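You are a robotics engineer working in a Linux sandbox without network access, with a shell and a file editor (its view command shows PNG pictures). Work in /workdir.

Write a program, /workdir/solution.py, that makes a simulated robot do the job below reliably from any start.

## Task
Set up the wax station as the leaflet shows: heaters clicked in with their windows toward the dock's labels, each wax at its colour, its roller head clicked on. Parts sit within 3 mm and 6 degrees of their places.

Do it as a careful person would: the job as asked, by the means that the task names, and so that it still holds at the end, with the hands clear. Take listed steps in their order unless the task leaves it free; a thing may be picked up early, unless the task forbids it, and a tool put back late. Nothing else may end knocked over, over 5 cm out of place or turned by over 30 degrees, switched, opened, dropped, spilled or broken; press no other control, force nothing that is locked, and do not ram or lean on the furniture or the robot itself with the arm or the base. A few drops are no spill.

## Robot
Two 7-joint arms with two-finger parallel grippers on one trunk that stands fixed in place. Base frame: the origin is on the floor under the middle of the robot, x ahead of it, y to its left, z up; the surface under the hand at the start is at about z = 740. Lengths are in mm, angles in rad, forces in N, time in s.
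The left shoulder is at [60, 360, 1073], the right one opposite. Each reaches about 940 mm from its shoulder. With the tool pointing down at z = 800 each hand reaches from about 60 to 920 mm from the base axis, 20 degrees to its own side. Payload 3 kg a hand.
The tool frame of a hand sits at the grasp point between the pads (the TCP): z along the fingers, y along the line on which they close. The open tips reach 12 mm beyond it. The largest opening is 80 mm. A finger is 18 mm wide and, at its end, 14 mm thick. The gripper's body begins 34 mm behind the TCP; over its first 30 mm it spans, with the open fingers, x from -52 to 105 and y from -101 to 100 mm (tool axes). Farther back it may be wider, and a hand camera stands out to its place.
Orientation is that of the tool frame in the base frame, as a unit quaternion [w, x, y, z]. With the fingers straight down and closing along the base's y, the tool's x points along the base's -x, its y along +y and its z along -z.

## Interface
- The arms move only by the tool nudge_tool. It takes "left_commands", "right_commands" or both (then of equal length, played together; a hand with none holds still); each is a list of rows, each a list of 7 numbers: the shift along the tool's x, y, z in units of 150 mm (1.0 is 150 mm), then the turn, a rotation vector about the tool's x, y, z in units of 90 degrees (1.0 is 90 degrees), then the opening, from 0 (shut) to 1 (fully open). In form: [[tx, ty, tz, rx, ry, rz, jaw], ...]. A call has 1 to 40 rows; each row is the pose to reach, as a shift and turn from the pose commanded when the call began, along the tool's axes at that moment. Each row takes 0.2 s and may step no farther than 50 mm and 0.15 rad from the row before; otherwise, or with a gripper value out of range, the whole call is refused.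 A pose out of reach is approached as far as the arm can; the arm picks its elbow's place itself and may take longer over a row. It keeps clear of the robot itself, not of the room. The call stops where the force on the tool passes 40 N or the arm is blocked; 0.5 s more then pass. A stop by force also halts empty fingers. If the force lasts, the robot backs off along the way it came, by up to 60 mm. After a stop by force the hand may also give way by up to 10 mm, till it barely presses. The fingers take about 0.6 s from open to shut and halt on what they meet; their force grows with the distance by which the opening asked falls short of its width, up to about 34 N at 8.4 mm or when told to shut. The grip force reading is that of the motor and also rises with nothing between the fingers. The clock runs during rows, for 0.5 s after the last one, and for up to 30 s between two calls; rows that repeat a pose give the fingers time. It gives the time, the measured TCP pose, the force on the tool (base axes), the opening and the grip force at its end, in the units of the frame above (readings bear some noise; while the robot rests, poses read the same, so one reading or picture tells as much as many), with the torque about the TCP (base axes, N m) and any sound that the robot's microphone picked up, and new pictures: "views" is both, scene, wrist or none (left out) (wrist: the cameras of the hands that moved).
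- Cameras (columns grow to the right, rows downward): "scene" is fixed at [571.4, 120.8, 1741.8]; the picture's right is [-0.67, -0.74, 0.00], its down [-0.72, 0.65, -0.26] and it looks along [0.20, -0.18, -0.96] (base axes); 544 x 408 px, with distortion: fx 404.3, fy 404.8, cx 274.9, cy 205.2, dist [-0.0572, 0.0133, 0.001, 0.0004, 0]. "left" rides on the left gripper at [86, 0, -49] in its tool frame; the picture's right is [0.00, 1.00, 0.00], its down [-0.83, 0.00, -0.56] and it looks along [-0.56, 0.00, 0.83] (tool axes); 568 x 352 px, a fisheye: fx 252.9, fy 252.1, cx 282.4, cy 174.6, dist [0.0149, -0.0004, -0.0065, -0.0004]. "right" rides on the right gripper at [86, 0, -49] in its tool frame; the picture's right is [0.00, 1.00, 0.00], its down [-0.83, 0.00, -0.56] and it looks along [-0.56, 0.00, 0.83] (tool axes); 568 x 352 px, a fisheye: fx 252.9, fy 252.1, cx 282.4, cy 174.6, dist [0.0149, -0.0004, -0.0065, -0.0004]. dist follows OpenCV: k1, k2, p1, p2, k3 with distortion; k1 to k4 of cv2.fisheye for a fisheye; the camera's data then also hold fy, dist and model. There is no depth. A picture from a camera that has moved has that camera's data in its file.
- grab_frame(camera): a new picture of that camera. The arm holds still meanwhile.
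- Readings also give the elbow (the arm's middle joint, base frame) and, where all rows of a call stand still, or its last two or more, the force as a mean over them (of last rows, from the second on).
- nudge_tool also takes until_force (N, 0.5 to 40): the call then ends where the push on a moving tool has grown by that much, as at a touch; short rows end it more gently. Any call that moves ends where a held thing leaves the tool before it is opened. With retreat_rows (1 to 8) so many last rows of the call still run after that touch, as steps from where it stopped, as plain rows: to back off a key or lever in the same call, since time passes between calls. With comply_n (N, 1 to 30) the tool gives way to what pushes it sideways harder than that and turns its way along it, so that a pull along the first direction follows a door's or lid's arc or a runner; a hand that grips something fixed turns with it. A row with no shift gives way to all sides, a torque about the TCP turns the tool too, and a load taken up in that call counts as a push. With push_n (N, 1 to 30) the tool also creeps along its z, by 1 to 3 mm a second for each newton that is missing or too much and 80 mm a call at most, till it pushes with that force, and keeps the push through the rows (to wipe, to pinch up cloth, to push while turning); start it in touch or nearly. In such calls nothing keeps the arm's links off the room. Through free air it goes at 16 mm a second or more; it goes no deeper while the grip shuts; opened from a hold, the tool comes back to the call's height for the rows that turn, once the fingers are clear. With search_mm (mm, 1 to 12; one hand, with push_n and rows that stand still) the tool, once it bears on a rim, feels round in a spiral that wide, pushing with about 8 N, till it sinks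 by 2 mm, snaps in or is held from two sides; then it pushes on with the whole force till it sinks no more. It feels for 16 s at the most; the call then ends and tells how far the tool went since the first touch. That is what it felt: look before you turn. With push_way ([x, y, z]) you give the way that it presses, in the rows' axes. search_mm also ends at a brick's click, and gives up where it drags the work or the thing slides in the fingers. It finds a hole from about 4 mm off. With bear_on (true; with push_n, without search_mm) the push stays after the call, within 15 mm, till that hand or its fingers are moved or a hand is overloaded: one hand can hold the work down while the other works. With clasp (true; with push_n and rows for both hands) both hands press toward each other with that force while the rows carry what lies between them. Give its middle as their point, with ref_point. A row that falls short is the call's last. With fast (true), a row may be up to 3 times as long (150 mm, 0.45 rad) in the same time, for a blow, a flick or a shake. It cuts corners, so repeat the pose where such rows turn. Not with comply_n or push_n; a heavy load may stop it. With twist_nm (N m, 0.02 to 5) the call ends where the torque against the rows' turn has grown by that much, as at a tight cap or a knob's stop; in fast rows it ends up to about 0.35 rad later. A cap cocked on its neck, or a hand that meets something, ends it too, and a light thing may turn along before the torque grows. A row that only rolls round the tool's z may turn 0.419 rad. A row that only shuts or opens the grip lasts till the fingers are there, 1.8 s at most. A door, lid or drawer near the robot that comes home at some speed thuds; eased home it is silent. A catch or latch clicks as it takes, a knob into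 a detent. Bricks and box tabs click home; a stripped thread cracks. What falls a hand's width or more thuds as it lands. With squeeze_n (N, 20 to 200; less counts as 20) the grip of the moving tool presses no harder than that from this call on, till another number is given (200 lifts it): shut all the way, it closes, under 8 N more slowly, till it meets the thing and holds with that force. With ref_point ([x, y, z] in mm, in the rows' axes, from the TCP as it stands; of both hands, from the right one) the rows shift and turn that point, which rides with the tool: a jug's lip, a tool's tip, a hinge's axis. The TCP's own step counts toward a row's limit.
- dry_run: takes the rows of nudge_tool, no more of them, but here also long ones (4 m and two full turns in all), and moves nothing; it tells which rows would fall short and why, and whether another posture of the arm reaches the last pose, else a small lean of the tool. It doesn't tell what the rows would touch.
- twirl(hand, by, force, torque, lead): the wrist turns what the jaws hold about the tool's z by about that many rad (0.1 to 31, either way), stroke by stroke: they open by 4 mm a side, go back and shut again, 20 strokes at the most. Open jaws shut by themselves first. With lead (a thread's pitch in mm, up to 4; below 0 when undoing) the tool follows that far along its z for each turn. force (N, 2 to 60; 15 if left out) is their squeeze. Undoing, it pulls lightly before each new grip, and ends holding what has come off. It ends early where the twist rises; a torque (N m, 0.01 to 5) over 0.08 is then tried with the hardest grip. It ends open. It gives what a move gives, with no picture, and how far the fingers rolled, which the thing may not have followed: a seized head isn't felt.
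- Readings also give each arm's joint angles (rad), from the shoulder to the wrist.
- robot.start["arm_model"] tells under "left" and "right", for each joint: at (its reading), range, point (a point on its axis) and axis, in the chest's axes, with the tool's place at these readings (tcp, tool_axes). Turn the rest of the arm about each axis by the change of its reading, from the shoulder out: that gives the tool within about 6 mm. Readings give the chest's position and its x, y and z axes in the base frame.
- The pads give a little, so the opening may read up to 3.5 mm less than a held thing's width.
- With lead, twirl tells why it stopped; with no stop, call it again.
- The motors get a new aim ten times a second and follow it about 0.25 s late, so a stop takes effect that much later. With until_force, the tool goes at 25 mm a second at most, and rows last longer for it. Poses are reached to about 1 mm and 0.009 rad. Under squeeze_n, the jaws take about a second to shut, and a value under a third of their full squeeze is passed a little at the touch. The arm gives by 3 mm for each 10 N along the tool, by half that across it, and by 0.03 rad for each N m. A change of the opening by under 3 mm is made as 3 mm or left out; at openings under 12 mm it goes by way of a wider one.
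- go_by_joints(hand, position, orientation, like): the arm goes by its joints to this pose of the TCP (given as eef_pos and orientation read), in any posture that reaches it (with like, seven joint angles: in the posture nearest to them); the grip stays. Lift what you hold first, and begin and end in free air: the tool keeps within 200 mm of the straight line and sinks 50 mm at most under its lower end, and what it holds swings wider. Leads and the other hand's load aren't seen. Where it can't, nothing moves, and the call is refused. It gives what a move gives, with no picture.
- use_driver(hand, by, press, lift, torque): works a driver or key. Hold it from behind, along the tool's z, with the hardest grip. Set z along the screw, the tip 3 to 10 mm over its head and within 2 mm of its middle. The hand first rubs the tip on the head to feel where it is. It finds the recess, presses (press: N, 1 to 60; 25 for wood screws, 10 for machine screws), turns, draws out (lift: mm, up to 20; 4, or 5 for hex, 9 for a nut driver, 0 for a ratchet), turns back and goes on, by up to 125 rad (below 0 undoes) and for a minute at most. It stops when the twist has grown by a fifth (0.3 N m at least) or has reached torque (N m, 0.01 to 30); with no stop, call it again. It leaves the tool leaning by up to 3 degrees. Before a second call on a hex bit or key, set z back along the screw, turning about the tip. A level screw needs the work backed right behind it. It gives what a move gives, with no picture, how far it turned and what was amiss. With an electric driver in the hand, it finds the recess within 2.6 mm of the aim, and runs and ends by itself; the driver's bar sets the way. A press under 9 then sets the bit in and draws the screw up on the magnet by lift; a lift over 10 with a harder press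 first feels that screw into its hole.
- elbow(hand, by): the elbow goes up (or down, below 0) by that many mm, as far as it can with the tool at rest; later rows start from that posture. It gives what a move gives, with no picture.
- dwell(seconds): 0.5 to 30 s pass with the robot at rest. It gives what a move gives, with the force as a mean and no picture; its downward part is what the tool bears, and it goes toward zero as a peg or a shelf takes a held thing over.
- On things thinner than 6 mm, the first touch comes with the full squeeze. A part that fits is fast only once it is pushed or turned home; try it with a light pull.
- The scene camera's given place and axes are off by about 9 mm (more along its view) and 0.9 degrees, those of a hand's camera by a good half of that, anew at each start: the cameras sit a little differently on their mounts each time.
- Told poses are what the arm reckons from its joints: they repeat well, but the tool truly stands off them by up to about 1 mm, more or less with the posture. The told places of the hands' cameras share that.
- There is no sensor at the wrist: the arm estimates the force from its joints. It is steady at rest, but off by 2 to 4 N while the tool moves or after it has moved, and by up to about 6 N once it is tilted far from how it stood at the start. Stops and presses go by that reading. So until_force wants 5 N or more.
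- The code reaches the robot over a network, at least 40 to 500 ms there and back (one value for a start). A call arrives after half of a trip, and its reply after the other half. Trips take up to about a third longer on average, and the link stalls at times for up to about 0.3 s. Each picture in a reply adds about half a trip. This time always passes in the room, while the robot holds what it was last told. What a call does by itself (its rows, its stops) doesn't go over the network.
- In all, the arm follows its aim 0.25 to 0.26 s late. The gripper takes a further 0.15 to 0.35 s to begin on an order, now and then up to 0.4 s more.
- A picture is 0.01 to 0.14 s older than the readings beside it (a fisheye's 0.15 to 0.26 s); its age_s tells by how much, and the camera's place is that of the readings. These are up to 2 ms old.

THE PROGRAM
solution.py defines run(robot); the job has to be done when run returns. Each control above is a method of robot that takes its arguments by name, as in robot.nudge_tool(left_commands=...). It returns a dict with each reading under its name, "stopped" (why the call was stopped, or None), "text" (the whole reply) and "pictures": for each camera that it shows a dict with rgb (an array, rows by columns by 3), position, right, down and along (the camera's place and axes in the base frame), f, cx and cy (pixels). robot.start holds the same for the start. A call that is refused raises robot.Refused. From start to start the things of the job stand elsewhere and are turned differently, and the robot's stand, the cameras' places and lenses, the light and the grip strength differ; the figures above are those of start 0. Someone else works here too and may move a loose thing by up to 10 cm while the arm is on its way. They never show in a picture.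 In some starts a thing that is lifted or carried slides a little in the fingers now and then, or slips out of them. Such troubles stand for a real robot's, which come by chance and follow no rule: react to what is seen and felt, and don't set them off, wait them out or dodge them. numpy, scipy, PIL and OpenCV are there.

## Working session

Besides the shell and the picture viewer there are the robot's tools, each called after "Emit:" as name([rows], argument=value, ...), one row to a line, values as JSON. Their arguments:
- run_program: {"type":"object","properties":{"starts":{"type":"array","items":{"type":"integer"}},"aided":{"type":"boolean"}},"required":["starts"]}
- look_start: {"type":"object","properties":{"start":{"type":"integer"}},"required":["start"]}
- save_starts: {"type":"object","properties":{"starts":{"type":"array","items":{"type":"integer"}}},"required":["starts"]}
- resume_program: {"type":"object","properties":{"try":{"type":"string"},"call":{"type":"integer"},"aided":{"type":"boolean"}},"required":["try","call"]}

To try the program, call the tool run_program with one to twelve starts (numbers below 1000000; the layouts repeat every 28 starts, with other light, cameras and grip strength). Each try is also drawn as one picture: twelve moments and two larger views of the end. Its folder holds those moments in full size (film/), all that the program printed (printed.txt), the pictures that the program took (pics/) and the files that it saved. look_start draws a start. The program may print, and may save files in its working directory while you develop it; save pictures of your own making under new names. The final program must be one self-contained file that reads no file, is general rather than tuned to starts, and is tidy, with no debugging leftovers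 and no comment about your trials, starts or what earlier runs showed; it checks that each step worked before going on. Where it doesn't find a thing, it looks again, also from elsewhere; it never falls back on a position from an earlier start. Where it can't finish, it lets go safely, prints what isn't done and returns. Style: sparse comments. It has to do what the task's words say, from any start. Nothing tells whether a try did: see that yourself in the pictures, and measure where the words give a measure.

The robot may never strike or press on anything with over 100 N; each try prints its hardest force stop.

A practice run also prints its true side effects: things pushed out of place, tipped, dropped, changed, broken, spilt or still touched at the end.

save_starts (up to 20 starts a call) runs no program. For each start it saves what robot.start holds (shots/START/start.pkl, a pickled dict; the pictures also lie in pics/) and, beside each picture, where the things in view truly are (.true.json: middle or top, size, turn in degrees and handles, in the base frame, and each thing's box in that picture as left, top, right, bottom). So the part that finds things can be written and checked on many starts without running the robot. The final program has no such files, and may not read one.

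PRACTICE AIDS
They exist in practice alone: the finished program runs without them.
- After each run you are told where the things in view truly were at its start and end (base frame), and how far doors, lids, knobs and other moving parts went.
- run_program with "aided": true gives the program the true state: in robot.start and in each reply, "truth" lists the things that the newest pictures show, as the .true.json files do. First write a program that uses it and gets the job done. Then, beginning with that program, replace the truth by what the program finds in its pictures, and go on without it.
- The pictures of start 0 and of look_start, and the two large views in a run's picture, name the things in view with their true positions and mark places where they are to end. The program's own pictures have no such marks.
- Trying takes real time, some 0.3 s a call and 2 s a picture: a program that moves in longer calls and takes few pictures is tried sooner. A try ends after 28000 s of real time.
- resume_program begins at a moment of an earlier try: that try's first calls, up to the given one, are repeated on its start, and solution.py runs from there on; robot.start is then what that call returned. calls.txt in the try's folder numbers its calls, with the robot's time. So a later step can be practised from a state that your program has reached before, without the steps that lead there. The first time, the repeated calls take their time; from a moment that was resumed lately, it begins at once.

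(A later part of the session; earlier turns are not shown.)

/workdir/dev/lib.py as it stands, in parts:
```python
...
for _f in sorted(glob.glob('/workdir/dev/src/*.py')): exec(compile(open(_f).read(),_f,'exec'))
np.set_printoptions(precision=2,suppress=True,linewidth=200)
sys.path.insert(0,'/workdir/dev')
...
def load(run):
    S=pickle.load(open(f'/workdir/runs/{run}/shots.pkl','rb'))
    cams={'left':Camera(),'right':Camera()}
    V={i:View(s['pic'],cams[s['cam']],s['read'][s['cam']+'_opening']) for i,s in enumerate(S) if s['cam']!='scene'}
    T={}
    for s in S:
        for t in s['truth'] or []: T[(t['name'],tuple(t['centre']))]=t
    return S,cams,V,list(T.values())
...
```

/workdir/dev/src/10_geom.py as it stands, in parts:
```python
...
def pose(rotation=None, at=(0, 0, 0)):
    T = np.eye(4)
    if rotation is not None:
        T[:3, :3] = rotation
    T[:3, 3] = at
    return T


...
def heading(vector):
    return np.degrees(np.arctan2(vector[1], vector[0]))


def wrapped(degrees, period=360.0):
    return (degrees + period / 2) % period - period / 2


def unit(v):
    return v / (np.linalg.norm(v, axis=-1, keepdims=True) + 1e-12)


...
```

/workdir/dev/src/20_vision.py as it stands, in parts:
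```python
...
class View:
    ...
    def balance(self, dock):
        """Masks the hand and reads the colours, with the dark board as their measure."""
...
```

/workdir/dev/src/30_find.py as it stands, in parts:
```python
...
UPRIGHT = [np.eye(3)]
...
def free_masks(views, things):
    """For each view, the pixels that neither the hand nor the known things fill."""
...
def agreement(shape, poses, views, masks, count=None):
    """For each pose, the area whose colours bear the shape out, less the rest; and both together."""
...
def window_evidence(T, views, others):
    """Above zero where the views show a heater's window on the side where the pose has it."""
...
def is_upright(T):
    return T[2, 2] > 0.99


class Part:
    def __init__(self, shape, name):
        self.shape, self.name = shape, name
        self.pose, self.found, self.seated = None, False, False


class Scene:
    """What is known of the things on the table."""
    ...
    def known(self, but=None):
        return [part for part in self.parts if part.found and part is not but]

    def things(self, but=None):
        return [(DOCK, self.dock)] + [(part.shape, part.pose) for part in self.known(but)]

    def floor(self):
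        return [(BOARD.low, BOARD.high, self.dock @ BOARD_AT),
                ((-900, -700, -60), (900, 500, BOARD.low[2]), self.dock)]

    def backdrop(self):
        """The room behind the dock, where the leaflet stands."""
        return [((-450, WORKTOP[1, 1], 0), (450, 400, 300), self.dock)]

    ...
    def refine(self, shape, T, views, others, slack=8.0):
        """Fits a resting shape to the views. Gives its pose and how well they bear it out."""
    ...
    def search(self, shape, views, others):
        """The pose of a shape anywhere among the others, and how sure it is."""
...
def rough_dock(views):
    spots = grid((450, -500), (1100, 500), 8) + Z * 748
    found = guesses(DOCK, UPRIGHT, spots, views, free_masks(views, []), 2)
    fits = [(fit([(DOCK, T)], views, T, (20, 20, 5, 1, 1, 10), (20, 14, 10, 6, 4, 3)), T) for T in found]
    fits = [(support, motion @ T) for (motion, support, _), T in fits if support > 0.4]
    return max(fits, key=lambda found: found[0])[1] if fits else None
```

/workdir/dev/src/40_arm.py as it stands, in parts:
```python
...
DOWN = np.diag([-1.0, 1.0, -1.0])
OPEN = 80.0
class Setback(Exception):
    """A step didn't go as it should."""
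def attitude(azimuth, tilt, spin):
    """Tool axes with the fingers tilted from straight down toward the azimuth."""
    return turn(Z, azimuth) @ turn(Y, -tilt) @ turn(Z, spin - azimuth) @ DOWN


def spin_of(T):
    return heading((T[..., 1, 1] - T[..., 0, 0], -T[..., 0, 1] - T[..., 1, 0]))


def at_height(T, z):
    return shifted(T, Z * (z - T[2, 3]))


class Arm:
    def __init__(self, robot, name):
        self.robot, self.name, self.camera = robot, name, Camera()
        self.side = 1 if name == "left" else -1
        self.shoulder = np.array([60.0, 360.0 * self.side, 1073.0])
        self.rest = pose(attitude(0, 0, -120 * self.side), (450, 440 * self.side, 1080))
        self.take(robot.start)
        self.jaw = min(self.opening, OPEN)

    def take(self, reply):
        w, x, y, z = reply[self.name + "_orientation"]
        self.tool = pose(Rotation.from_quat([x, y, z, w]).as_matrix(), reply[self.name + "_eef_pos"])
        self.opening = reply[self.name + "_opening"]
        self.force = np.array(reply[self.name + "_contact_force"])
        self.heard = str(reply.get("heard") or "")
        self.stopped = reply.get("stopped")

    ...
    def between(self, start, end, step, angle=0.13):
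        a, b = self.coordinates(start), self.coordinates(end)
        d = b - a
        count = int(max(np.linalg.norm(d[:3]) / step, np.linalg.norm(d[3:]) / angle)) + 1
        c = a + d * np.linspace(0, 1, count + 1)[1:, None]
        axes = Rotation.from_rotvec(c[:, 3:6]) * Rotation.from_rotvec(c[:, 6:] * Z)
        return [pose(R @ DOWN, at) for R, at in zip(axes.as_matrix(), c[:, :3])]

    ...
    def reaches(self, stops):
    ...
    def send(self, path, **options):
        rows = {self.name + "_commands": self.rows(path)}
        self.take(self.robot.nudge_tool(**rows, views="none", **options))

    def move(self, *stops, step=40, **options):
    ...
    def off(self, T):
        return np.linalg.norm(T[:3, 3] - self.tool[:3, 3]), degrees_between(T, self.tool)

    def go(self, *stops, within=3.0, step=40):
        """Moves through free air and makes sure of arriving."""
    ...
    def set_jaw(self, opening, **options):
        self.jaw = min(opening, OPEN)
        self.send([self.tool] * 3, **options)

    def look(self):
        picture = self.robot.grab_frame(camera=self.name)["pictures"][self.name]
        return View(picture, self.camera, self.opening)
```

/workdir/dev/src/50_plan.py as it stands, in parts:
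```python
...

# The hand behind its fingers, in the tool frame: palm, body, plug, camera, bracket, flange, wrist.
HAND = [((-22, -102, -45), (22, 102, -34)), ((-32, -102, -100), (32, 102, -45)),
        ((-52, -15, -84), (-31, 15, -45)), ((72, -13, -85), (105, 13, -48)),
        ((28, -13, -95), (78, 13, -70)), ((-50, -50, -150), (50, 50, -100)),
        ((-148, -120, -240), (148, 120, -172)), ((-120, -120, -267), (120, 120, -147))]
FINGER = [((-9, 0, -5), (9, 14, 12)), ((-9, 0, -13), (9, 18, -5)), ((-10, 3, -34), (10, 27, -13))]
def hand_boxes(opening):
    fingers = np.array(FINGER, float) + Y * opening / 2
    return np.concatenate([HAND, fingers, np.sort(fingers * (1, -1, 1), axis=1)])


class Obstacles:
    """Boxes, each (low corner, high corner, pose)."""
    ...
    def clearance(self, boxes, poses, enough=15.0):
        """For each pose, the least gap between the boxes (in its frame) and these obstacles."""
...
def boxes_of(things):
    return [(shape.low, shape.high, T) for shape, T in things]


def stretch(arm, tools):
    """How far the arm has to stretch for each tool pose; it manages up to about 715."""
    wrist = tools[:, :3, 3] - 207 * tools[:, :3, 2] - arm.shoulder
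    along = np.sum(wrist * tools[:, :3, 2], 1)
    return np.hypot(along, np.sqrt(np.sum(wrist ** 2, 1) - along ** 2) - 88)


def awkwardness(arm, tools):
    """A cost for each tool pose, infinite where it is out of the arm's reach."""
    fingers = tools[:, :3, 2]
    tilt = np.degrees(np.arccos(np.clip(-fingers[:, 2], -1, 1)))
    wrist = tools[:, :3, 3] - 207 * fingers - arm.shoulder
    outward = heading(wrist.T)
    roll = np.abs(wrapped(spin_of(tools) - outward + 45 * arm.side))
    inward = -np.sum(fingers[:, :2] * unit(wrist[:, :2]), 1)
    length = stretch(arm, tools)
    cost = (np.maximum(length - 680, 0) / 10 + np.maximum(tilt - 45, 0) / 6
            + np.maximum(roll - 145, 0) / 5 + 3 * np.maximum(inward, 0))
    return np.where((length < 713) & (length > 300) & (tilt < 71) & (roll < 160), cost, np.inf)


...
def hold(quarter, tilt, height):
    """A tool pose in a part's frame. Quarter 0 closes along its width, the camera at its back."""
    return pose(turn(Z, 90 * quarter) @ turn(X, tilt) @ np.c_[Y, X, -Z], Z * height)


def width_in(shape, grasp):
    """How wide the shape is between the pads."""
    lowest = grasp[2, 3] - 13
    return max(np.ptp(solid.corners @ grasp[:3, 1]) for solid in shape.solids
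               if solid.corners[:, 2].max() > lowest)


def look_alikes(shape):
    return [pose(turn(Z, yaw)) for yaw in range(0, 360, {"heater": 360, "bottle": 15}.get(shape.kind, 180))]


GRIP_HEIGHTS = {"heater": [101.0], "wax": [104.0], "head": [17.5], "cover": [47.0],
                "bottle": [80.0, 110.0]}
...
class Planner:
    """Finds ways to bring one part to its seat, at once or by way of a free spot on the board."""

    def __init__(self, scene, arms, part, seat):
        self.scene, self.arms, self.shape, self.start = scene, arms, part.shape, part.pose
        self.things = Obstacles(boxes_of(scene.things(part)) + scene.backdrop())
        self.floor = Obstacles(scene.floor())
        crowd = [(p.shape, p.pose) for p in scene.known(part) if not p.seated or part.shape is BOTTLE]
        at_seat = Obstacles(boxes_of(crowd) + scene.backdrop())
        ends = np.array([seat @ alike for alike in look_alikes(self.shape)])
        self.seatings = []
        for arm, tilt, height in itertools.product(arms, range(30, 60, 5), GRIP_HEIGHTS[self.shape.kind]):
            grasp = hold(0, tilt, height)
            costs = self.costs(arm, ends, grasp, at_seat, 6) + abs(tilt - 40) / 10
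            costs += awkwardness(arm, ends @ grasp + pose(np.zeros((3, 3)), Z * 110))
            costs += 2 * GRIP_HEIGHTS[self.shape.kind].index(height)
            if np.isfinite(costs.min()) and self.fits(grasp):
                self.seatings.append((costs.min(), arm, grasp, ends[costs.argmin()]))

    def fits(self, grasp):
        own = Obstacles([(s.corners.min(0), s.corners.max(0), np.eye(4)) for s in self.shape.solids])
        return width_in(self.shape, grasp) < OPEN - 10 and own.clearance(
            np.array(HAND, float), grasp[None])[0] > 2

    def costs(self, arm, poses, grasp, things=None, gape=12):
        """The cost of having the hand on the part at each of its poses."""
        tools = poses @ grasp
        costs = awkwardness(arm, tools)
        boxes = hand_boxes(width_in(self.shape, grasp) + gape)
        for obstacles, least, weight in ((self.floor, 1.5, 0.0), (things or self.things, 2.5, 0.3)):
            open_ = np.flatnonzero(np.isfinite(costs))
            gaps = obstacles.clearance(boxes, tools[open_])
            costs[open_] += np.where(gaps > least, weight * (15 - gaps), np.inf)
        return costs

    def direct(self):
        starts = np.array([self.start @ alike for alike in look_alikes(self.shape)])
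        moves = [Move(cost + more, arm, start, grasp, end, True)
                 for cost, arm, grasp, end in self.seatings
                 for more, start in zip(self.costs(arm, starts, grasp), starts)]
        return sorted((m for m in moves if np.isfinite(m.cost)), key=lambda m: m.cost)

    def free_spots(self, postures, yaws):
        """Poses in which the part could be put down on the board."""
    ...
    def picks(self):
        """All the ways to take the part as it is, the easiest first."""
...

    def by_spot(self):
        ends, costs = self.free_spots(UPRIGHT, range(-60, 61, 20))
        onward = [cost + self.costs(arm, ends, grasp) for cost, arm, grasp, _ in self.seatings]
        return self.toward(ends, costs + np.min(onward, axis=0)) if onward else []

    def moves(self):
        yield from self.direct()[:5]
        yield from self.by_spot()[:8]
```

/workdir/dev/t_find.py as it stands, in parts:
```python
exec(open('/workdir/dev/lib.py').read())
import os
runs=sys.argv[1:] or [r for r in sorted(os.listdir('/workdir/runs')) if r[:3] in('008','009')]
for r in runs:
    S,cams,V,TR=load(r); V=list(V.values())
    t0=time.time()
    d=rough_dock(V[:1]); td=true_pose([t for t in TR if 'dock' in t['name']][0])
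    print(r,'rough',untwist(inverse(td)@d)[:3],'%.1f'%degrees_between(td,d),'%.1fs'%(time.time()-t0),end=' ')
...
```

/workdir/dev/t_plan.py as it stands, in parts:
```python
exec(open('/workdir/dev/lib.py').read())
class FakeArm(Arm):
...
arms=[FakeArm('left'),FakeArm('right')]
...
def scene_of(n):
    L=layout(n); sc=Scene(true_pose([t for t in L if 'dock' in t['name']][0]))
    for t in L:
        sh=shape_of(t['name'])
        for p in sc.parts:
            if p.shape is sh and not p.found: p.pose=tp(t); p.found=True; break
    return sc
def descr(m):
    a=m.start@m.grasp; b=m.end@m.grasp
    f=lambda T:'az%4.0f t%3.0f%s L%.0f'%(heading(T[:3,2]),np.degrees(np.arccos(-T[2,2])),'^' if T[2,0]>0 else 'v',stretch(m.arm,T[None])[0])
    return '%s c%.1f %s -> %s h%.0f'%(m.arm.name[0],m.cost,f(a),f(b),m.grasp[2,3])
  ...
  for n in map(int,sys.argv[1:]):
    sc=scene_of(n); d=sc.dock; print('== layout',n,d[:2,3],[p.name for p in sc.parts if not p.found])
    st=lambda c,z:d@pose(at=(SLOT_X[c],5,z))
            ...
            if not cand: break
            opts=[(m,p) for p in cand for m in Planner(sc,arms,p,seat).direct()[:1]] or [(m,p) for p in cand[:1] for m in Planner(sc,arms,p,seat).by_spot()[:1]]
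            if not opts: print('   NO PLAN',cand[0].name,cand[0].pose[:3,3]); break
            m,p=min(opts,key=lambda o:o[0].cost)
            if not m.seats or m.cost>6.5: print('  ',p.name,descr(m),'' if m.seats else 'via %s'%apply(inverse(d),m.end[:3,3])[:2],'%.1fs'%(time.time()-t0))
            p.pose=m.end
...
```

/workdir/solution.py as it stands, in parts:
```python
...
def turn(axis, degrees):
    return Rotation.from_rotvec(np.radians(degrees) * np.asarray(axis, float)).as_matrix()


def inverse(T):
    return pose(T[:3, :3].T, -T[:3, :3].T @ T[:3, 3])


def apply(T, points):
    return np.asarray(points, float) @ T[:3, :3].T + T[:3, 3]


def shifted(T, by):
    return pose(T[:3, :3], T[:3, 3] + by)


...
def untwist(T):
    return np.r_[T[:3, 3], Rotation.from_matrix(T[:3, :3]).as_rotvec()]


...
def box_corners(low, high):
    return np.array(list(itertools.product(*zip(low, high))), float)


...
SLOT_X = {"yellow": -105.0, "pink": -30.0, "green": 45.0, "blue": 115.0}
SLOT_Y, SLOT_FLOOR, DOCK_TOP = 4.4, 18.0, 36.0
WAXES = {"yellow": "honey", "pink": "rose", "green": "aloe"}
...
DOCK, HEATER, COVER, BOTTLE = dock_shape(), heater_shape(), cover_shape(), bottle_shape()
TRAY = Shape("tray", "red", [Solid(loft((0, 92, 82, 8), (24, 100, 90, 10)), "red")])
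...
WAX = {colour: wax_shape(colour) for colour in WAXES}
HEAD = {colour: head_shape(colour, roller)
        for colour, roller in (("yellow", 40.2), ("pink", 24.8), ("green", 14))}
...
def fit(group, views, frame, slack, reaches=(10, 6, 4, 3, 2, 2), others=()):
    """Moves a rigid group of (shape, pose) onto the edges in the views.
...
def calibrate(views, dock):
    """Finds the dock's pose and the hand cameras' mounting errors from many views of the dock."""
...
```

```bash
cd /workdir; python3 - <<'E'
p='/workdir/dev/src/50_plan.py'; s=open(p).read()
s=s.replace('''# The hand behind its fingers, in the tool frame: palm, body, plug, camera, bracket, flange, wrist.''','''# The hand behind its fingers, in the tool frame: palm, body, plug, camera, bracket and flange.''')
s=s.replace('''((-50, -50, -150), (50, 50, -100)),
        ((-148, -120, -240), (148, 120, -172)), ((-120, -120, -267), (120, 120, -147))]''','''((-55, -55, -265), (55, 55, -100))]
WRIST = np.array([((-80.0, -80.0, -62.0), (80.0, 80.0, 62.0))])''')
s=s.replace('''def stretch(arm, tools):
    """How far the arm has to stretch for each tool pose; it manages up to about 715."""
    wrist = tools[:, :3, 3] - 207 * tools[:, :3, 2] - arm.shoulder
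    along = np.sum(wrist * tools[:, :3, 2], 1)
    return np.hypot(along, np.sqrt(np.sum(wrist ** 2, 1) - along ** 2) - 88)
''','''def wrists(arm, tools):
    """Where the wrist joint is for each tool pose, taken to lie on the shoulder's side."""
    fingers = tools[:, :3, 2]
    flange = tools[:, :3, 3] - 207 * fingers
    back = arm.shoulder - flange
    return flange + 88 * unit(back - fingers * np.sum(back * fingers, 1)[:, None])
''')
s=s.replace('''    wrist = tools[:, :3, 3] - 207 * fingers - arm.shoulder
    outward = heading(wrist.T)
    roll = np.abs(wrapped(spin_of(tools) - outward + 45 * arm.side))
    inward = -np.sum(fingers[:, :2] * unit(wrist[:, :2]), 1)
    length = stretch(arm, tools)
''','''    wrist = wrists(arm, tools) - arm.shoulder
    roll = np.abs(wrapped(spin_of(tools) - heading(wrist.T) + 45 * arm.side))
    inward = -np.sum(fingers[:, :2] * unit(wrist[:, :2]), 1)
    length = np.linalg.norm(wrist, axis=1)
''')
s=s.replace('''            gaps = obstacles.clearance(boxes, tools[open_])
''','''            joints = np.tile(np.eye(4), (len(open_), 1, 1))
            joints[:, :3, 3] = wrists(arm, tools[open_])
            gaps = np.minimum(obstacles.clearance(boxes, tools[open_]), obstacles.clearance(WRIST, joints))
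''')
open(p,'w').write(s)
p='/workdir/dev/t_plan.py'; s=open(p).read()
s=s.replace("stretch(m.arm,T[None])[0]","np.linalg.norm(wrists(m.arm,T[None])[0]-m.arm.shoulder)").replace("for p in cand[:1]","for p in cand").replace("m.cost>6.5","m.cost>7")
s=s.replace("if not m.seats or m.cost>7","if (not m.seats and not (sh.kind=='wax' and is_upright(p.pose))) or m.cost>7")
s=s.replace("print('== layout',n,d[:2,3],[p.name for p in sc.parts if not p.found])","print('== layout',n,d[:2,3])")
open(p,'w').write(s)
E
python3 dev/t_plan.py $(seq 0 27) | grep -v '^==' | awk '{print}' | sort | uniq -c | sort -k2 | cut -c1-130 | head -70
```

```text
      1    NO PLAN cover [ 733. -104.  748.]
      1    aloe wax r c0.3 az  61 t 45^ L480 -> az  -1 t 45v L411 h86 via [ 282. -198.] 0.6s
      1    aloe wax r c0.3 az  73 t 45^ L472 -> az   0 t 45v L395 h86 via [ 282. -220.] 0.7s
      1    aloe wax r c1.3 az  97 t 45^ L633 -> az   0 t 45v L413 h86 via [ 282. -198.] 0.6s
      1    aloe wax r c1.9 az  93 t 45^ L604 -> az  31 t 45v L417 h101 via [ 282. -198.] 0.5s
      1    aloe wax r c2.2 az-118 t 45^ L634 -> az   0 t 45v L401 h86 via [ 282. -220.] 0.6s
      1    aloe wax r c3.6 az-119 t 35^ L569 -> az  18 t 55v L395 h86 via [ 282. -220.] 0.6s
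      1    aloe wax r c7.8 az-134 t 30^ L702 -> az   0 t 30^ L697 h104  0.1s
      1    cover l c0.0 az -14 t 35^ L601 -> az  50 t 35^ L670 h38 via [ -48. -110.] 1.0s
      1    cover l c0.1 az   9 t 35^ L595 -> az  50 t 35^ L655 h38 via [  -4. -110.] 1.2s
      1    cover l c0.1 az  13 t  5^ L651 -> az-110 t  5^ L649 h38 via [  18. -154.] 2.3s
      1    cover l c0.1 az  15 t 35^ L624 -> az  50 t 35^ L666 h38 via [  -4. -110.] 1.1s
      1    cover l c0.1 az  18 t  5^ L644 -> az-109 t  5^ L630 h38 via [ -26. -154.] 2.0s
      1    cover l c1.3 az -95 t 35v L659 -> az-110 t 35v L624 h38 via [  62. -198.] 1.1s
      1    cover l c1.6 az -70 t 45v L605 -> az -20 t 45v L569 h46 via [  -4. -132.] 2.1s
      1    cover l c2.1 az -16 t  5v L684 -> az   0 t  5v L640 h38 via [  18. -110.] 1.1s
      1    cover l c2.7 az -88 t 45^ L606 -> az -92 t 45^ L601 h38 via [-136. -132.] 2.0s
      1    cover l c4.6 az  94 t  5^ L656 -> az-110 t  5^ L607 h38 via [-136. -154.] 2.1s
      1    cover l c8.1 az -90 t 45^ L654 -> az   1 t 45^ L694 h47  0.0s
      1    cover l c9.5 az  58 t 35^ L713 -> az   1 t 35^ L696 h47  0.1s
      1    cover r c0.5 az-172 t  5^ L639 -> az -59 t  5^ L598 h38 via [  62. -154.] 1.0s
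      1    cover r c0.5 az-173 t  5^ L676 -> az  29 t  5^ L611 h38 via [  84. -132.] 1.1s
      1    cover r c0.5 az-178 t  5^ L669 -> az  30 t  5^ L627 h38 via [  84. -132.] 1.2s
      1    cover r c0.6 az-172 t  5^ L670 -> az   1 t  5^ L658 h38 via [  18. -132.] 1.3s
      2    cover r c0.6 az-173 t  5^ L668 -> az  -0 t  5^ L658 h38 via [  18. -132.] 1.0s
      7    cover r c0.6 az-173 t  5^ L668 -> az  -0 t  5^ L658 h38 via [  18. -132.] 1.1s
      1    cover r c0.7 az 174 t  5^ L672 -> az   1 t  5^ L646 h38 via [  18. -132.] 1.0s
      1    cover r c0.7 az-173 t  5^ L650 -> az -40 t  5^ L565 h38 via [  62. -198.] 2.9s
      1    cover r c0.7 az-178 t  5^ L671 -> az   1 t  5^ L634 h38 via [  18. -132.] 1.1s
      1    cover r c1.1 az-179 t  5^ L683 -> az -72 t  5^ L651 h38 via [  -4. -176.] 3.3s
      1    cover r c1.2 az-173 t  5^ L687 -> az  30 t  5^ L623 h38 via [  84. -132.] 1.0s
      1    cover r c1.7 az 173 t  5^ L692 -> az   0 t  5^ L658 h38 via [  18. -132.] 1.0s
      1    cover r c2.7 az -83 t  5^ L669 -> az   0 t  5^ L620 h38 via [  18. -176.] 2.0s
      1    cover r c3.5 az  38 t 15^ L612 -> az  30 t 15^ L597 h46 via [  62. -132.] 1.1s
      1    cover r c4.5 az-128 t 15^ L673 -> az 110 t 15^ L566 h46 via [  18. -220.] 1.9s
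      1    honey wax r c10.7 az-140 t 25^ L588 -> az   0 t 65v L414 h86 via [ 238. -220.] 0.4s
      1    honey wax r c3.9 az  53 t 45^ L519 -> az -20 t 45v L408 h101 via [ 260. -220.] 0.5s
      1    honey wax r c5.2 az-126 t 25^ L640 -> az   0 t 65v L425 h86 via [ 260. -198.] 0.5s
```

```bash
cd /workdir; cat > /tmp/v.py <<'E'
import sys; sys.argv=['x']
exec(open('/workdir/dev/t_plan.py').read())
sc=scene_of(5)
for p in sc.parts:
    if p.found: print(p.name,p.pose[:3,3],heading(p.pose[:3,0]))
E
python3 /tmp/v.py; python3 dev/t_plan.py 5
```

```text
honey wax [ 774. -323.  748.] -40.99999999999999
rose wax [ 855. -292.  748.] -86.0
aloe wax [ 675. -280.  748.] -81.0
oil bottle [ 670. -190.  748.] -89.99999999999999
heater [675. 225. 748.] -82.0
heater [765. 213. 748.] -95.0
heater [855. 225. 748.] -87.0
yellow roller head [655.  10. 748.] -85.0
pink roller head [655. -80. 748.] -98.00000000000001
green roller head [655. 100. 748.] -89.99999999999999
cover [735.  80. 748.] -86.0
cover [735. -20. 748.] -92.99999999999999
cover [ 733. -104.  748.] 64.0
== layout 5 [855. -30.]
   NO PLAN cover [ 733. -104.  748.]
```

```bash
cd /workdir; cat > /tmp/v.py <<'E'
import sys; sys.argv=['x','5']
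exec(open('/workdir/dev/t_plan.py').read().replace("print('   NO PLAN',cand[0].name,cand[0].pose[:3,3]); break","print('   NO PLAN',cand[0].name,cand[0].pose[:3,3]); P=Planner(sc,arms,cand[0],seat); print(len(P.seatings),len(P.picks()),seat[:3,3],[(q.name,q.pose[:3,3]) for q in sc.known()]); break"))
E
python3 /tmp/v.py
```

```text
== layout 5 [855. -30.]
   NO PLAN cover [ 733. -104.  748.]
8 0 [860. -75. 866.] [('honey wax', array([860.,  75., 772.])), ('rose wax', array([860.,   0., 772.])), ('aloe wax', array([860., -75., 772.])), ('oil bottle', array([ 670., -190.,  748.])), ('heater', array([860., -75., 766.])), ('heater', array([860.,  75., 766.])), ('heater', array([860.,   0., 766.])), ('yellow roller head', array([860. ,  75. , 879.6])), ('pink roller head', array([860. ,   0. , 879.6])), ('green roller head', array([860. , -75. , 879.6])), ('cover', array([860.,  75., 866.])), ('cover', array([860.,   0., 866.])), ('cover', array([ 733., -104.,  748.]))]
```

```bash
cd /workdir; python3 - <<'E'
p='/workdir/dev/src/50_plan.py'; s=open(p).read()
a=s.index("    def moves(self):")
s=s[:a]+'''    def aside(self, point):
        """Moves that only take the part well away from a point."""
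        ends, costs = self.free_spots(UPRIGHT, range(-40, 41, 40))
        far = np.linalg.norm(ends[:, :2, 3] - point[:2], axis=1) > 190
        return self.toward(ends[far], costs[far])
'''
s=s.replace('''    def __init__(self, scene, arms, part, seat):
        self.scene, self.arms, self.shape, self.start = scene, arms, part.shape, part.pose
        self.things = Obstacles(boxes_of(scene.things(part)) + scene.backdrop())
        self.floor = Obstacles(scene.floor())
        crowd = [(p.shape, p.pose) for p in scene.known(part) if not p.seated or part.shape is BOTTLE]
        at_seat = Obstacles(boxes_of(crowd) + scene.backdrop())
        ends = np.array([seat @ alike for alike in look_alikes(self.shape)])
        self.seatings = []
        for arm, tilt, height in itertools.product(arms, range(30, 60, 5), GRIP_HEIGHTS[self.shape.kind]):
            grasp = hold(0, tilt, height)
            costs = self.costs(arm, ends, grasp, at_seat, 6) + abs(tilt - 40) / 10
            costs += awkwardness(arm, ends @ grasp + pose(np.zeros((3, 3)), Z * 110))
            costs += 2 * GRIP_HEIGHTS[self.shape.kind].index(height)
            if np.isfinite(costs.min()) and self.fits(grasp):
                self.seatings.append((costs.min(), arm, grasp, ends[costs.argmin()]))
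''','''    def __init__(self, scene, arms, part, ignored=None):
        self.scene, self.arms, self.shape, self.start = scene, arms, part.shape, part.pose
        others = [p for p in scene.known(part) if p is not ignored]
        self.things = Obstacles(boxes_of([(DOCK, scene.dock)] + [(p.shape, p.pose) for p in others])
                                + scene.backdrop())
        self.at_seat = Obstacles(boxes_of([(p.shape, p.pose) for p in others
                                           if not p.seated or part.shape is BOTTLE]) + scene.backdrop())
        self.floor = Obstacles(scene.floor())

    def seatings(self, seat):
        """The grasps with which an arm can seat the part."""
        ends = np.array([seat @ alike for alike in look_alikes(self.shape)])
        raised = np.array([shifted(end, Z * 110) for end in ends])
        heights = GRIP_HEIGHTS[self.shape.kind]
        for arm, tilt, height in itertools.product(self.arms, range(30, 60, 5), heights):
            grasp = hold(0, tilt, height)
            costs = self.costs(arm, ends, grasp, self.at_seat, 6) + awkwardness(arm, raised @ grasp)
            if np.isfinite(costs.min()) and self.fits(grasp):
                cost = costs.min() + abs(tilt - 40) / 10 + 2 * heights.index(height)
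                yield cost, arm, grasp, ends[costs.argmin()]
''')
s=s.replace("def direct(self):","def direct(self, seat):").replace("for cost, arm, grasp, end in self.seatings\n","for cost, arm, grasp, end in self.seatings(seat)\n")
s=s.replace("def by_spot(self):","def by_spot(self, seat):").replace("for cost, arm, grasp, _ in self.seatings]","for cost, arm, grasp, _ in self.seatings(seat)]")
s=s.replace('''    """Finds ways to bring one part to its seat, at once or by way of a free spot on the board."""''','''    """Finds ways to bring one part to its seat, or to a free spot from which it can get there."""''')
open(p,'w').write(s)
p='/workdir/dev/t_plan.py'; s=open(p).read()
s=s.replace("Planner(sc,arms,p,seat).direct()","Planner(sc,arms,p).direct(seat)").replace("Planner(sc,arms,p,seat).by_spot()","Planner(sc,arms,p).by_spot(seat)")
open(p,'w').write(s)
p='/workdir/dev/src/40_arm.py'; s=open(p).read()
s=s.replace('''        self.take(robot.start)
''','''        self.snapped = False
        self.take(robot.start)
''')
s=s.replace('''        self.heard = str(reply.get("heard") or "")
''','''        self.snapped |= any(sound in str(reply.get("heard")) for sound in ("snap", "click"))
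''')
s=s.replace('''        self.take(self.robot.nudge_tool(**rows, views="none", **options))
''','''        reply = self.robot.nudge_tool(**rows, views="none", **options)
        self.take(reply)
        log('   ',self.name[0],len(path),options,'jaw %.0f'%self.jaw,'->',self.tool[:3,3],'off',self.tool[:3,3]-path[-1][:3,3],'%.1f'%self.off(path[-1])[1],'F',self.force,'op',self.opening,reply['clock'],self.stopped or '',reply.get('heard') or '',level=1)  #DBG
''')
s=s.replace('''    def look(self):''','''    def lower(self, T, force=8):
        """Goes down to a pose gently. Tells whether it got there without touching anything."""
        return self.move(T, step=5, until_force=force)

    def push(self, force, **options):
        self.send([self.tool] * 8, push_n=force, push_way=(-self.tool[2, :3]).tolist(), **options)

    def rise(self, by):
        self.go(shifted(self.tool, Z * by), step=20)

    def look(self):''')
s=s.replace('''        picture = self.robot.grab_frame(camera=self.name)["pictures"][self.name]
''','''        picture = self.robot.grab_frame(camera=self.name)["pictures"][self.name]
''')
open(p,'w').write(s)
E
cat > dev/src/60_job.py <<'E'


# ---------------------------------------------------------------- the job

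# Looks for the left hand, in the dock's frame: x, y, z, tilt, spin. The right hand mirrors them.
SURVEY = [(-200, -215, 250, 0, 0), (-40, -130, 205, 0, 0), (-120, -60, 195, 10, -60),
          (-100, -50, 195, 15, -110), (-50, -20, 160, 40, -180), (-60, -190, 270, 34, -180),
          (-250, -190, 270, 34, -180), (-400, -190, 270, 34, -180)]
FINGER_DROP = 15.0  # how far a tilted hand's fingertips reach below its grasp point

# For each kind: the height of its seat over that of its base, how far above its seat it enters the
# base, how far above its seat the fingers have to leave it, and the opening for pressing on its top.
Seating = collections.namedtuple("Seating", "height entry let_go snaps press_opening")
SEATING = {"heater": Seating(18.0, 18.0, 8.0, True, 42), "wax": Seating(6.0, 94.0, 0.0, False, 0),
           "head": Seating(107.6, 8.4, 0.0, True, 0), "cover": Seating(100.0, 42.0, 0.0, False, 20),
           "bottle": Seating(18.0, 18.0, 0.0, False, 0)}


class Job:
    def __init__(self, robot):
        self.arms = [Arm(robot, "left"), Arm(robot, "right")]
        self.scene = None
        self.stacks = {colour: {} for colour in SLOT_X}

    # -------------------------------------------------- getting about

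    def park(self, arm):
        if arm.off(arm.rest)[0] > 30:
            arm.go(at_height(arm.tool, max(arm.tool[2, 3], 990)), arm.rest, within=30)

    def use(self, arm):
        for other in self.arms:
            if other is not arm:
                self.park(other)

    def route(self, arm, start, goal, part=None, held=None):
        """Up from the start and over everything nearby, to above the goal."""
        corners = np.vstack([box_corners(*box) for box in hand_boxes(OPEN)]
                            + ([apply(held, part.shape.corners)] if part else []))
        path = [start] + arm.between(start, goal, 30)
        hangs = max(-(corners @ T[2, :3]).min() for T in path)
        track = np.array([T[:2, 3] for T in path])
        tops = [apply(T, shape.corners)[:, 2].max() for shape, T in self.scene.things(part)
                if np.linalg.norm(track - T[:2, 3], axis=1).min() < 220]
        level = max(max(tops, default=self.scene.dock[2, 3] + DOCK_TOP) + 15 + hangs, goal[2, 3])
        return [at_height(start, max(level, start[2, 3])), at_height(goal, level)]

    def travel(self, arm, goal, part=None, held=None):
        self.use(arm)
        arm.go(*self.route(arm, arm.tool, goal, part, held), step=30 if part else 40)

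    def look(self, arm):
        view = arm.look()
        view.balance(self.scene.dock)
        return view

    def look_from(self, arm, x, y, z, tilt=34, spin=None):
        dock = self.scene.dock
        axes = attitude(heading(dock[:3, 1]), tilt, 180 if spin is None else spin)
        self.travel(arm, pose(axes, apply(dock, (x, y, z))))
        return self.look(arm)

    # -------------------------------------------------- finding things

    def find_dock(self):
        for x, y in ((660, 60), (660, -60), (600, 260), (600, -260), (760, 0)):
            arm = self.arms[y < 0]
            self.use(arm)
            arm.go(pose(DOWN, (x, y, 1010)), within=10)
            dock = rough_dock([arm.look()])
            if dock is not None:
                return pose(turn(Z, heading(dock[:3, 0])), dock[:3, 3])
        raise Setback("the dock wasn't found")

    def survey(self):
        self.scene = Scene(self.find_dock())
        views = [self.look_from(arm, x * arm.side, y, z, tilt, spin * arm.side)
                 for arm in self.arms for x, y, z, tilt, spin in SURVEY]
        self.scene.dock, used = calibrate(views, self.scene.dock)
        log('dock',self.scene.dock[:3,3],heading(self.scene.dock[:3,0]),len(used),[untwist(a.camera.error) for a in self.arms])  #DBG
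        for view in views:
            view.balance(self.scene.dock)
        self.find_in(views, self.scene.parts)

    def find_in(self, views, parts):
        for part in parts:
            T, sureness = self.scene.search(part.shape, views, self.scene.things())
            log('search',part.name,'%.2f'%sureness,compare(part.shape,T))  #DBG
            if sureness > 0.3:
                part.pose, part.found = T, True
                if part.shape is HEATER:
                    part.window = window_evidence(T, views, self.scene.things(part))

    def look_around(self, point):
        x, y, _ = apply(inverse(self.scene.dock), point)
        x, y = np.clip(x, -380, 420), np.clip(y - 70, -260, -90)
        arm = self.arms[int(x > 0)]
        return [self.look_from(arm, x + dx, y + dy, z) for dx, dy, z in
                ((-80, 0, 250), (80, 0, 250), (0, 50, 220), (0, -50, 220))]

    def look_everywhere(self):
        return [self.look_from(self.arms[int(x > 0)], x, y, 270) for x, y in
                ((-350, -200), (-200, -110), (-60, -210), (60, -110), (220, -210), (400, -150))]

    def find_missing(self):
        def missing():
            return [p for p in self.scene.parts if not p.found and p.shape is not TRAY and p.searches < 3]

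        while missing():
            part = missing()[0]
            near = part.pose is not None and part.searches != 1
            self.find_in(self.look_around(part.pose[:3, 3]) if near else self.look_everywhere(), missing())
            part.searches = 0 if part.found else part.searches + 1

    def notice_changes(self, view, part, held=None):
        """Marks the loose things that this view doesn't show where they were. Tells if there are any."""
        changed = False
        for other in self.scene.known(part):
            if not other.seated and other.shape is not TRAY:
                rest = [(DOCK, self.scene.dock), (part.shape, part.pose if held is None else view.tool @ held)]
                rest += [(p.shape, p.pose) for p in self.scene.known(part) if p is not other]
                score, area = agreement(other.shape, other.pose[None], [view], free_masks([view], rest))
                if area[0] > 0.1 and score[0] < 0.3*area[0]: log('      doubt',other.name,'%.2f %.2f'%(score[0]/area[0],area[0]))  #DBG
                if area[0] > 0.1 and score[0] < -0.3 * area[0]:
                    other.found, changed = False, True
        return changed

    def check_window(self, heater):
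        """Looks at a heater's wide faces till it is plain which of them has the window."""
        for side, arm in itertools.product((-1, 1), self.arms):
            if abs(heater.window) > 0.6 or not is_upright(heater.pose):
                break
            toward = -side * heater.pose[:3, 1]
            tool = pose(attitude(heading(toward), 0, heading(toward)), apply(heater.pose, (0, 40 * side, 170)))
            if np.isfinite(awkwardness(arm, tool[None])[0]):
                self.travel(arm, tool)
                heater.window += window_evidence(heater.pose, [self.look(arm)], self.scene.things(heater))
        if heater.window < 0:
            heater.pose, heater.window = heater.pose @ pose(turn(Z, 180)), -heater.window

    # -------------------------------------------------- taking and putting down

    def pick(self, part, move):
        """Grips the part. Gives its pose in the tool frame."""
        arm, shape = move.arm, part.shape
        width = width_in(shape, move.grasp)
        part.pose, arm.jaw = move.start, min(width + 12, OPEN)
        above = apply(part.pose, shape.corners)[:, 2].max() + FINGER_DROP + 12
        self.travel(arm, at_height(part.pose @ move.grasp, above + 35))
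        for height in (above, None):
            view = self.look(arm)
            T, sureness = self.scene.refine(shape, part.pose, [view], self.scene.things(part))
            log('  before grip',part.name,'%.2f'%sureness,'moved',T[:3,3]-part.pose[:3,3],compare(shape,T))  #DBG
            part.found = sureness > 0.3
            if self.notice_changes(view, part) or not part.found:
                raise Setback("things aren't where they were")
            part.pose = T if shape is not BOTTLE or not is_upright(T) else pose(part.pose[:3, :3], T[:3, 3])
            tool = part.pose @ move.grasp
            arm.go(at_height(tool, height or above), within=1.5)
        arm.lower(tool)
        if arm.off(tool)[0] < 4:
            arm.set_jaw(0, squeeze_n=20 if shape is COVER else 200)
        if abs(arm.opening + 1 - width) > 4:
            part.found = False
            raise Setback(f"the {part.name} wasn't gripped")
        return inverse(move.grasp)

    def held_pose(self, view, part, held):
        """Where the part truly sits in the fingers."""
        found = []
        for slide, swing in ((0, 0), (5, 0), (0, 10), (0, -10), (10, 0), (0, 20), (0, -20)):
            T = shifted(view.tool @ pose(turn(Y, swing)) @ held, -Z * slide)
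            motion, support, _ = fit([(part.shape, T)], [view], view.tool, (4, 0.4, 4, 0.5, 6, 0.5),
                                     (12, 8, 5, 3, 2, 2))
            found.append((support - 0.05 * bool(slide or swing), inverse(view.tool) @ motion @ T))
            if support > 0.6:
                break
        support, seen = max(found, key=lambda f: f[0])
        log('  in hand',part.name,'%.2f'%support,len(found),'change',fmt(seen@inverse(held)),compare(part.shape,view.tool@seen))  #DBG
        return seen if support > 0.25 else held

    def let_go(self, arm, by=12):
        arm.set_jaw(arm.opening + by)

    def put_down(self, part, move, held):
        arm = move.arm
        hover = shifted(move.end, Z * 15)
        self.travel(arm, hover @ inverse(held), part, held)
        arm.go(hover @ inverse(held))
        held = self.held_pose(self.look(arm), part, held)
        arm.go(hover @ inverse(held), within=1.5)
        arm.lower(shifted(move.end, -Z * 8) @ inverse(held), 6)
        self.let_go(arm)
        part.pose = move.end
        arm.rise(30)

    # -------------------------------------------------- seating

    def seat_of(self, kind, colour):
        stack = self.stacks[colour]
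        base = {"wax": "heater", "head": "wax", "cover": "heater"}.get(kind)
        under = stack[base].pose if base else self.scene.dock @ pose(at=(SLOT_X[colour], 5, 0))
        return shifted(under, Z * SEATING[kind].height)

    def seat_seen(self, view, kind, colour, carried):
        """The seat as this view shows it."""
        stack = list(self.stacks[colour].values())
        group = [(p.shape, p.pose) for p in stack] or [(DOCK, self.scene.dock)]
        others = [(p.shape, p.pose) for p in self.scene.known() if p.seated and p not in stack]
        seat = self.seat_of(kind, colour)
        motion, support, _ = fit(group, [view], seat, (3, 3, 0.3, 0.05, 0.05, 1), (8, 5, 3, 2, 2),
                                 others + [carried])
        log('  seat seen %.2f'%support,fmt(inverse(seat)@motion@seat))  #DBG
        if support < 0.3:
            raise Setback("the seat isn't where it was")
        seat = motion @ seat
        return pose(turn(Z, heading(seat[:3, 0])), seat[:3, 3])

    def insert(self, part, colour, move, held):
        """Lowers the held part into its seat as far as the fingers allow. Gives the seat and the hold."""
        arm, kind = move.arm, part.shape.kind
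        how = SEATING[kind]
        spun = inverse(self.seat_of(kind, colour)) @ move.end
        for attempt in range(4):
            seat = self.seat_of(kind, colour)
            before = seat @ pose(at=(0, -45, how.entry + 8)) @ spun @ inverse(held)
            if attempt == 0:
                self.travel(arm, before, part, held)
            arm.go(before)
            view = self.look(arm)
            held = self.held_pose(view, part, held)
            seat = self.seat_seen(view, kind, colour, (part.shape, view.tool @ held))

            def over(height):
                return shifted(seat, Z * height) @ spun @ inverse(held)

            arm.go(at_height(over(0), over(how.entry + 8)[2, 3]) , step=20)
            arm.go(over(how.entry + 4), within=0.5)
            arm.snapped = False
            lowest = how.let_go or -8
            if kind == "wax":
                lowest = max(-8, seat[2, 3] - how.height + HEATER.high[2] + FINGER_DROP + 2 - over(0)[2, 3])
            arm.lower(over(lowest))
            left = arm.tool[2, 3] - over(0)[2, 3]
            log('  lowered: left %.1f'%left,'lowest %.1f'%lowest,truth_of(arm,part.shape,arm.tool@held))  #DBG
            if left < how.entry - 4:
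                return seat, held, left
            arm.go(over(how.entry + 8))
        raise Setback(f"the {part.name} didn't go in")

    def press(self, arm, part, force):
        """Presses on the part's top with the fingertips. Gives how far it stands above its seat."""
        top = apply(part.pose, Z * (part.shape.high[2] + FINGER_DROP))
        tool = pose(arm.tool[:3, :3], top)
        arm.go(shifted(tool, Z * 20))
        arm.set_jaw(SEATING[part.shape.kind].press_opening)
        arm.go(shifted(tool, Z * 10), within=1.0)
        arm.lower(shifted(tool, -Z * 8))
        arm.push(force)
        arm.push(4)
        left = arm.tool[2, 3] - top[2]
        log('  pressed: left %.1f'%left,arm.snapped,truth_of(arm,part.shape,part.pose))  #DBG
        arm.rise(30)
        return left

    def seat(self, part, colour, move, held):
        arm, kind = move.arm, part.shape.kind
        how = SEATING[kind]
        seat, held, left = self.insert(part, colour, move, held)
        if kind == "head" or left > max(how.let_go + 3, 2.5) and kind != "wax":
            arm.push(28 if how.snaps else 15)
            arm.push(4)
            left = (arm.tool @ held)[2, 3] - seat[2, 3]
            log('  pushed: left %.1f'%left,arm.snapped,truth_of(arm,part.shape,arm.tool@held))  #DBG
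        self.let_go(arm, 4 if kind == "heater" else 6)
        part.pose, part.seated = seat, True
        self.stacks[colour][kind] = part
        arm.rise(35)
        for _ in range(2):
            if (arm.snapped if how.snaps else left < 2):
                break
            left = self.press(arm, part, 29 if how.snaps else 15)

    # -------------------------------------------------- the steps

    def reachable(self, part, move):
        arm, held = move.arm, inverse(move.grasp)
        self.use(arm)
        start, end = move.start @ move.grasp, move.end @ move.grasp
        entry = shifted(end, Z * (SEATING[part.shape.kind].entry + 8 if move.seats else 15))
        return arm.reaches([*self.route(arm, arm.tool, start), start,
                            *self.route(arm, start, entry, part, held), end])

    def options(self, parts, seat):
        """Moves that bring one of the parts closer to the seat, the best first."""
        planners = [(part, Planner(self.scene, self.arms, part)) for part in parts]
        for tier in (Planner.direct, Planner.by_spot):
            moves = [(move, part) for part, planner in planners for move in tier(planner, seat)[:6]]
            yield from sorted(moves, key=lambda option: option[0].cost)
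        for part in parts:
            loose = [p for p in self.scene.known(part) if not p.seated and p.shape is not TRAY]
            for other in sorted(loose, key=lambda p: np.linalg.norm(p.pose[:3, 3] - part.pose[:3, 3]))[:4]:
                planner = Planner(self.scene, self.arms, part, other)
                if planner.direct(seat) or planner.by_spot(seat):
                    for move in Planner(self.scene, self.arms, other).aside(part.pose[:3, 3])[:4]:
                        yield move, other

    def advance(self, shape, colour):
        self.find_missing()
        parts = [p for p in self.scene.known() if p.shape is shape and not p.seated]
        for part in parts if shape is HEATER else []:
            self.check_window(part)
        for move, part in self.options(parts, self.seat_of(shape.kind, colour)):
            log('plan',part.name,describe(move))  #DBG
            if self.reachable(part, move):
                break
        else:
            return False
        try:
            held = self.pick(part, move)
            if move.seats:
                self.seat(part, colour, move, held)
            else:
                self.put_down(part, move, held)
        except Setback as setback:
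            log('SETBACK',setback)  #DBG
            self.recover(move.arm, part)
        return True

    def recover(self, arm, part):
        if arm.jaw == 0:
            part.found = False
            part.pose = pose(at=arm.tool[:3, 3])
        arm.set_jaw(min(arm.opening + 12, OPEN))
        arm.rise(40)

    def install(self, shape, colour):
        for _ in range(8):
            if shape.kind in self.stacks[colour] or not self.advance(shape, colour):
                break

    def run(self):
        for arm in self.arms[::-1]:
            self.park(arm)
        self.survey()
        steps = [(HEATER, colour) for colour in ("green", "yellow", "pink")]
        steps += [(shapes[colour], colour) for shapes in (WAX, HEAD) for colour in WAXES]
        steps += [(COVER, colour) for colour in WAXES] + [(BOTTLE, "blue")]
        for shape, colour in steps:
            log('=====',shape.kind,colour)  #DBG
            self.install(shape, colour)
        for arm in self.arms:
            self.park(arm)


def run(robot):
    robot = spy(robot)  #DBG
    Job(robot).run()
E
sed -i 's/self.pose, self.found, self.seated = None, False, False/self.pose, self.found, self.seated = None, False, False\n        self.searches, self.window = 0, 0.0/' dev/src/30_find.py
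cat > dev/debug.py <<'E'


import pickle, atexit, sys as _sys
np.set_printoptions(precision=1, suppress=True, linewidth=220)
DBG = dict(truth={}, shots=[], robot=None, fine=[], last=[])
def log(*a, level=0):
    line = ' '.join(str(x) for x in a)
    open('fine.txt', 'a').write(line + '\n')
    if level == 0 and line.startswith(('SETBACK', 'NOTE')): print(line[:200])
def fmt(T):
    v = untwist(T); return '%s %s' % (v[:3], np.degrees(v[3:]))
def _match(shape, name):
    k = {'dock': 'dock', 'heater': 'roll-on', 'cover': 'cover', 'bottle': 'bottle', 'tray': 'tray'}.get(shape.kind)
    if shape.kind == 'wax': k = WAXES[shape.colour] + ' wax'
    if shape.kind == 'head': k = shape.colour + ' roller'
    return k in name
def compare(shape, T):
    if T is None: return 'none'
    m = apply(T, shape.middle); L = [t for t in DBG['last'] + list(DBG['truth'].values()) if _match(shape, t['name'])]
    tilt = np.degrees(np.arccos(np.clip(T[2, 2], -1, 1)))
    s = 'at %s yaw %.0f tilt %.0f' % (m, heading(T[:3, 0]), tilt)
    if not L: return s
    t = min(L, key=lambda t: np.linalg.norm(m - t['centre']))
    return s + ' | true-me %s yaw %.0f tilt %s' % (t['centre'] - m, t['yaw'], t['tilt'])
def truth_of(arm, shape, T):
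    if not DBG['truth']: return ''
    DBG['robot'].grab_frame(camera=arm.name)
    return compare(shape, T)
def describe(m):
    f = lambda T: 'az%4.0f t%3.0f%s L%.0f' % (heading(T[:3, 2]), np.degrees(np.arccos(-T[2, 2])), '^' if T[2, 0] > 0 else 'v', np.linalg.norm(wrists(m.arm, T[None])[0] - m.arm.shoulder))
    return '%s c%.1f %s -> %s h%.0f %s' % (m.arm.name, m.cost, f(m.start @ m.grasp), f(m.end @ m.grasp), m.grasp[2, 3], 'SEAT' if m.seats else 'to %s' % m.end[:3, 3])
class spy:
    def __init__(s, robot):
        s.r = robot; DBG['robot'] = s; s.open = {h: robot.start[h + '_opening'] for h in ('left', 'right')}; s.n = 0
    def __getattr__(s, n): return getattr(s.r, n)
    def nudge_tool(s, **k):
        r = s.r.nudge_tool(**k); s.n += 1
        for h in s.open: s.open[h] = r[h + '_opening']
        return r
    def dry_run(s, **k):
        s.n += 1; r = s.r.dry_run(**k)
        if 'every row is in reach' not in r: log('    dry run:', r['text'][:300])
        return r
    def grab_frame(s, camera):
        r = s.r.grab_frame(camera=camera); s.n += 1
        DBG['last'] = r.get('truth') or []
        for t in DBG['last']: DBG['truth'][(t['name'], tuple(t['centre']))] = t
        log('    [shot %d call %d]' % (len(DBG['shots']), s.n), level=1)
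        DBG['shots'].append(0)
        with open('shots.pk', 'ab') as f:
            pickle.dump(dict(cam=camera, pic=r['pictures'][camera], truth=r.get('truth'), read={camera + '_opening': s.open[camera]}), f)
        return r
E
cat > dev/build.sh <<'E'
#!/bin/bash
cd /workdir
if [ "$1" = final ]; then cat dev/src/*.py | grep -v '#DBG' > solution.py; else cat dev/src/*.py dev/debug.py > solution.py; fi
python3 -m py_compile solution.py && wc -l solution.py
E
chmod +x dev/build.sh; dev/build.sh
python3 - <<'E'
p='/workdir/dev/lib.py'; s=open(p).read()
s=s.replace("np.set_printoptions","exec(open('/workdir/dev/debug.py').read())\ndef log(*a,level=0): print(*a)\nnp.set_printoptions",1)
s=s.replace('''    S=pickle.load(open(f'/workdir/runs/{run}/shots.pkl','rb'))
''','''    import os
    if os.path.exists(f'/workdir/runs/{run}/shots.pkl'): S=pickle.load(open(f'/workdir/runs/{run}/shots.pkl','rb'))
    else:
        S=[]; f=open(f'/workdir/runs/{run}/shots.pk','rb')
        while f.peek(1): S.append(pickle.load(f))
''')
open(p,'w').write(s)
E
```

```text
1462 solution.py
```

Emit:
run_program(starts=[26], aided=true)

```text
start 26: the program crashed; ended at 365 s after 237 calls; force stops 0; side effects: none; picture: runs/010_start26/film.png
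truly, at the start (base frame, mm): wax heater dock middle [853.0, 16.0, 766.0], turned -90.0 degrees; honey wax cartridge middle [763.0, -234.0, 806.0], turned -96.0 degrees; clear roller cover middle [733.0, 126.0, 772.0], turned -86.0 degrees; rose wax cartridge middle [853.0, -246.0, 806.0], turned -86.0 degrees; clear roller cover middle [733.0, 26.0, 772.0], turned -93.0 degrees; aloe wax cartridge middle [654.0, -296.0, 806.0], turned -141.0 degrees; clear roller cover middle [757.0, -75.0, 772.0], turned 7.0 degrees; after wax oil bottle middle [668.0, -144.0, 804.0], turned -90.0 degrees; roll-on heater middle [673.0, 271.0, 798.0], turned -82.0 degrees; yellow roller head middle [653.0, 56.0, 762.0], turned -85.0 degrees; roll-on heater middle [763.0, 259.0, 798.0], turned -95.0 degrees; pink roller head middle [653.0, -34.0, 762.0], turned -98.0 degrees; roll-on heater middle [853.0, 271.0, 798.0], turned -87.0 degrees; green roller head middle [653.0, 146.0, 762.0], turned -90.0 degrees; wax station board middle [768.0, 16.0, 744.0], turned -90.0 degrees
truly, at the end (base frame, mm): wax heater dock middle [853.0, 18.0, 766.0], turned -90.0 degrees; honey wax cartridge middle [821.0, -235.0, 773.0], turned -91.0 degrees; clear roller cover middle [733.0, 126.0, 772.0], turned -86.0 degrees; rose wax cartridge middle [926.0, -248.0, 760.0], turned -93.0 degrees; clear roller cover middle [737.0, 43.0, 772.0], turned -68.0 degrees; aloe wax cartridge middle [743.0, -24.0, 779.0], turned -87.0 degrees; clear roller cover middle [757.0, -75.0, 772.0], turned 6.0 degrees; after wax oil bottle middle [668.0, -144.0, 804.0], turned -90.0 degrees; roll-on heater middle [842.0, -19.0, 802.0], turned -87.0 degrees; yellow roller head middle [653.0, 56.0, 762.0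], turned -85.0 degrees; roll-on heater middle [858.0, 123.0, 816.0], turned -90.0 degrees; pink roller head middle [653.0, -34.0, 762.0], turned -98.0 degrees; roll-on heater middle [858.0, 48.0, 816.0], turned -90.0 degrees; green roller head middle [653.0, 146.0, 762.0], turned -90.0 degrees; wax station board middle [768.0, 16.0, 744.0], turned -90.0 degrees; wax station leaflet middle [1083.0, 36.0, 873.0], turned -84.0 degrees
SETBACK the right arm was stopped: stopped in row 4 (right hand): the held thing left the tool; the commanded pose is now the measured one
SETBACK the right arm was stopped: stopped in row 4 (right hand): the held thing left the tool; the commanded pose is now the measured one
SETBACK things aren't where they were
SETBACK the seat isn't where it was
Traceback (most recent call last):
  File "solution.py", line 1410, in run
    Job(robot).run()
    ~~~~~~~~~~~~~~^^
  File "solution.py", line 1403, in run
    self.install(shape, colour)
    ~~~~~~~~~~~~^^^^^^^^^^^^^^^
  File "solution.py", line 1391, in install
    if shape.kind in self.stacks[colour] or not self.advance(shape, colour):
                                                ~~~~~~~~~~~~^^^^^^^^^^^^^^^
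  File "solution.py", line 1365, in advance
    for move, part in self.options(parts, self.seat_of(shape.kind, colour)):
                                          ~~~~~~~~~~~~^^^^^^^^^^^^^^^^^^^^
  File "solution.py", line 1254, in seat_of
    under = stack[base].pose if base else self.scene.dock @ pose(at=(SLOT_X[colour], 5, 0))
            ~~~~~^^^^^^
KeyError: 'wax'
```

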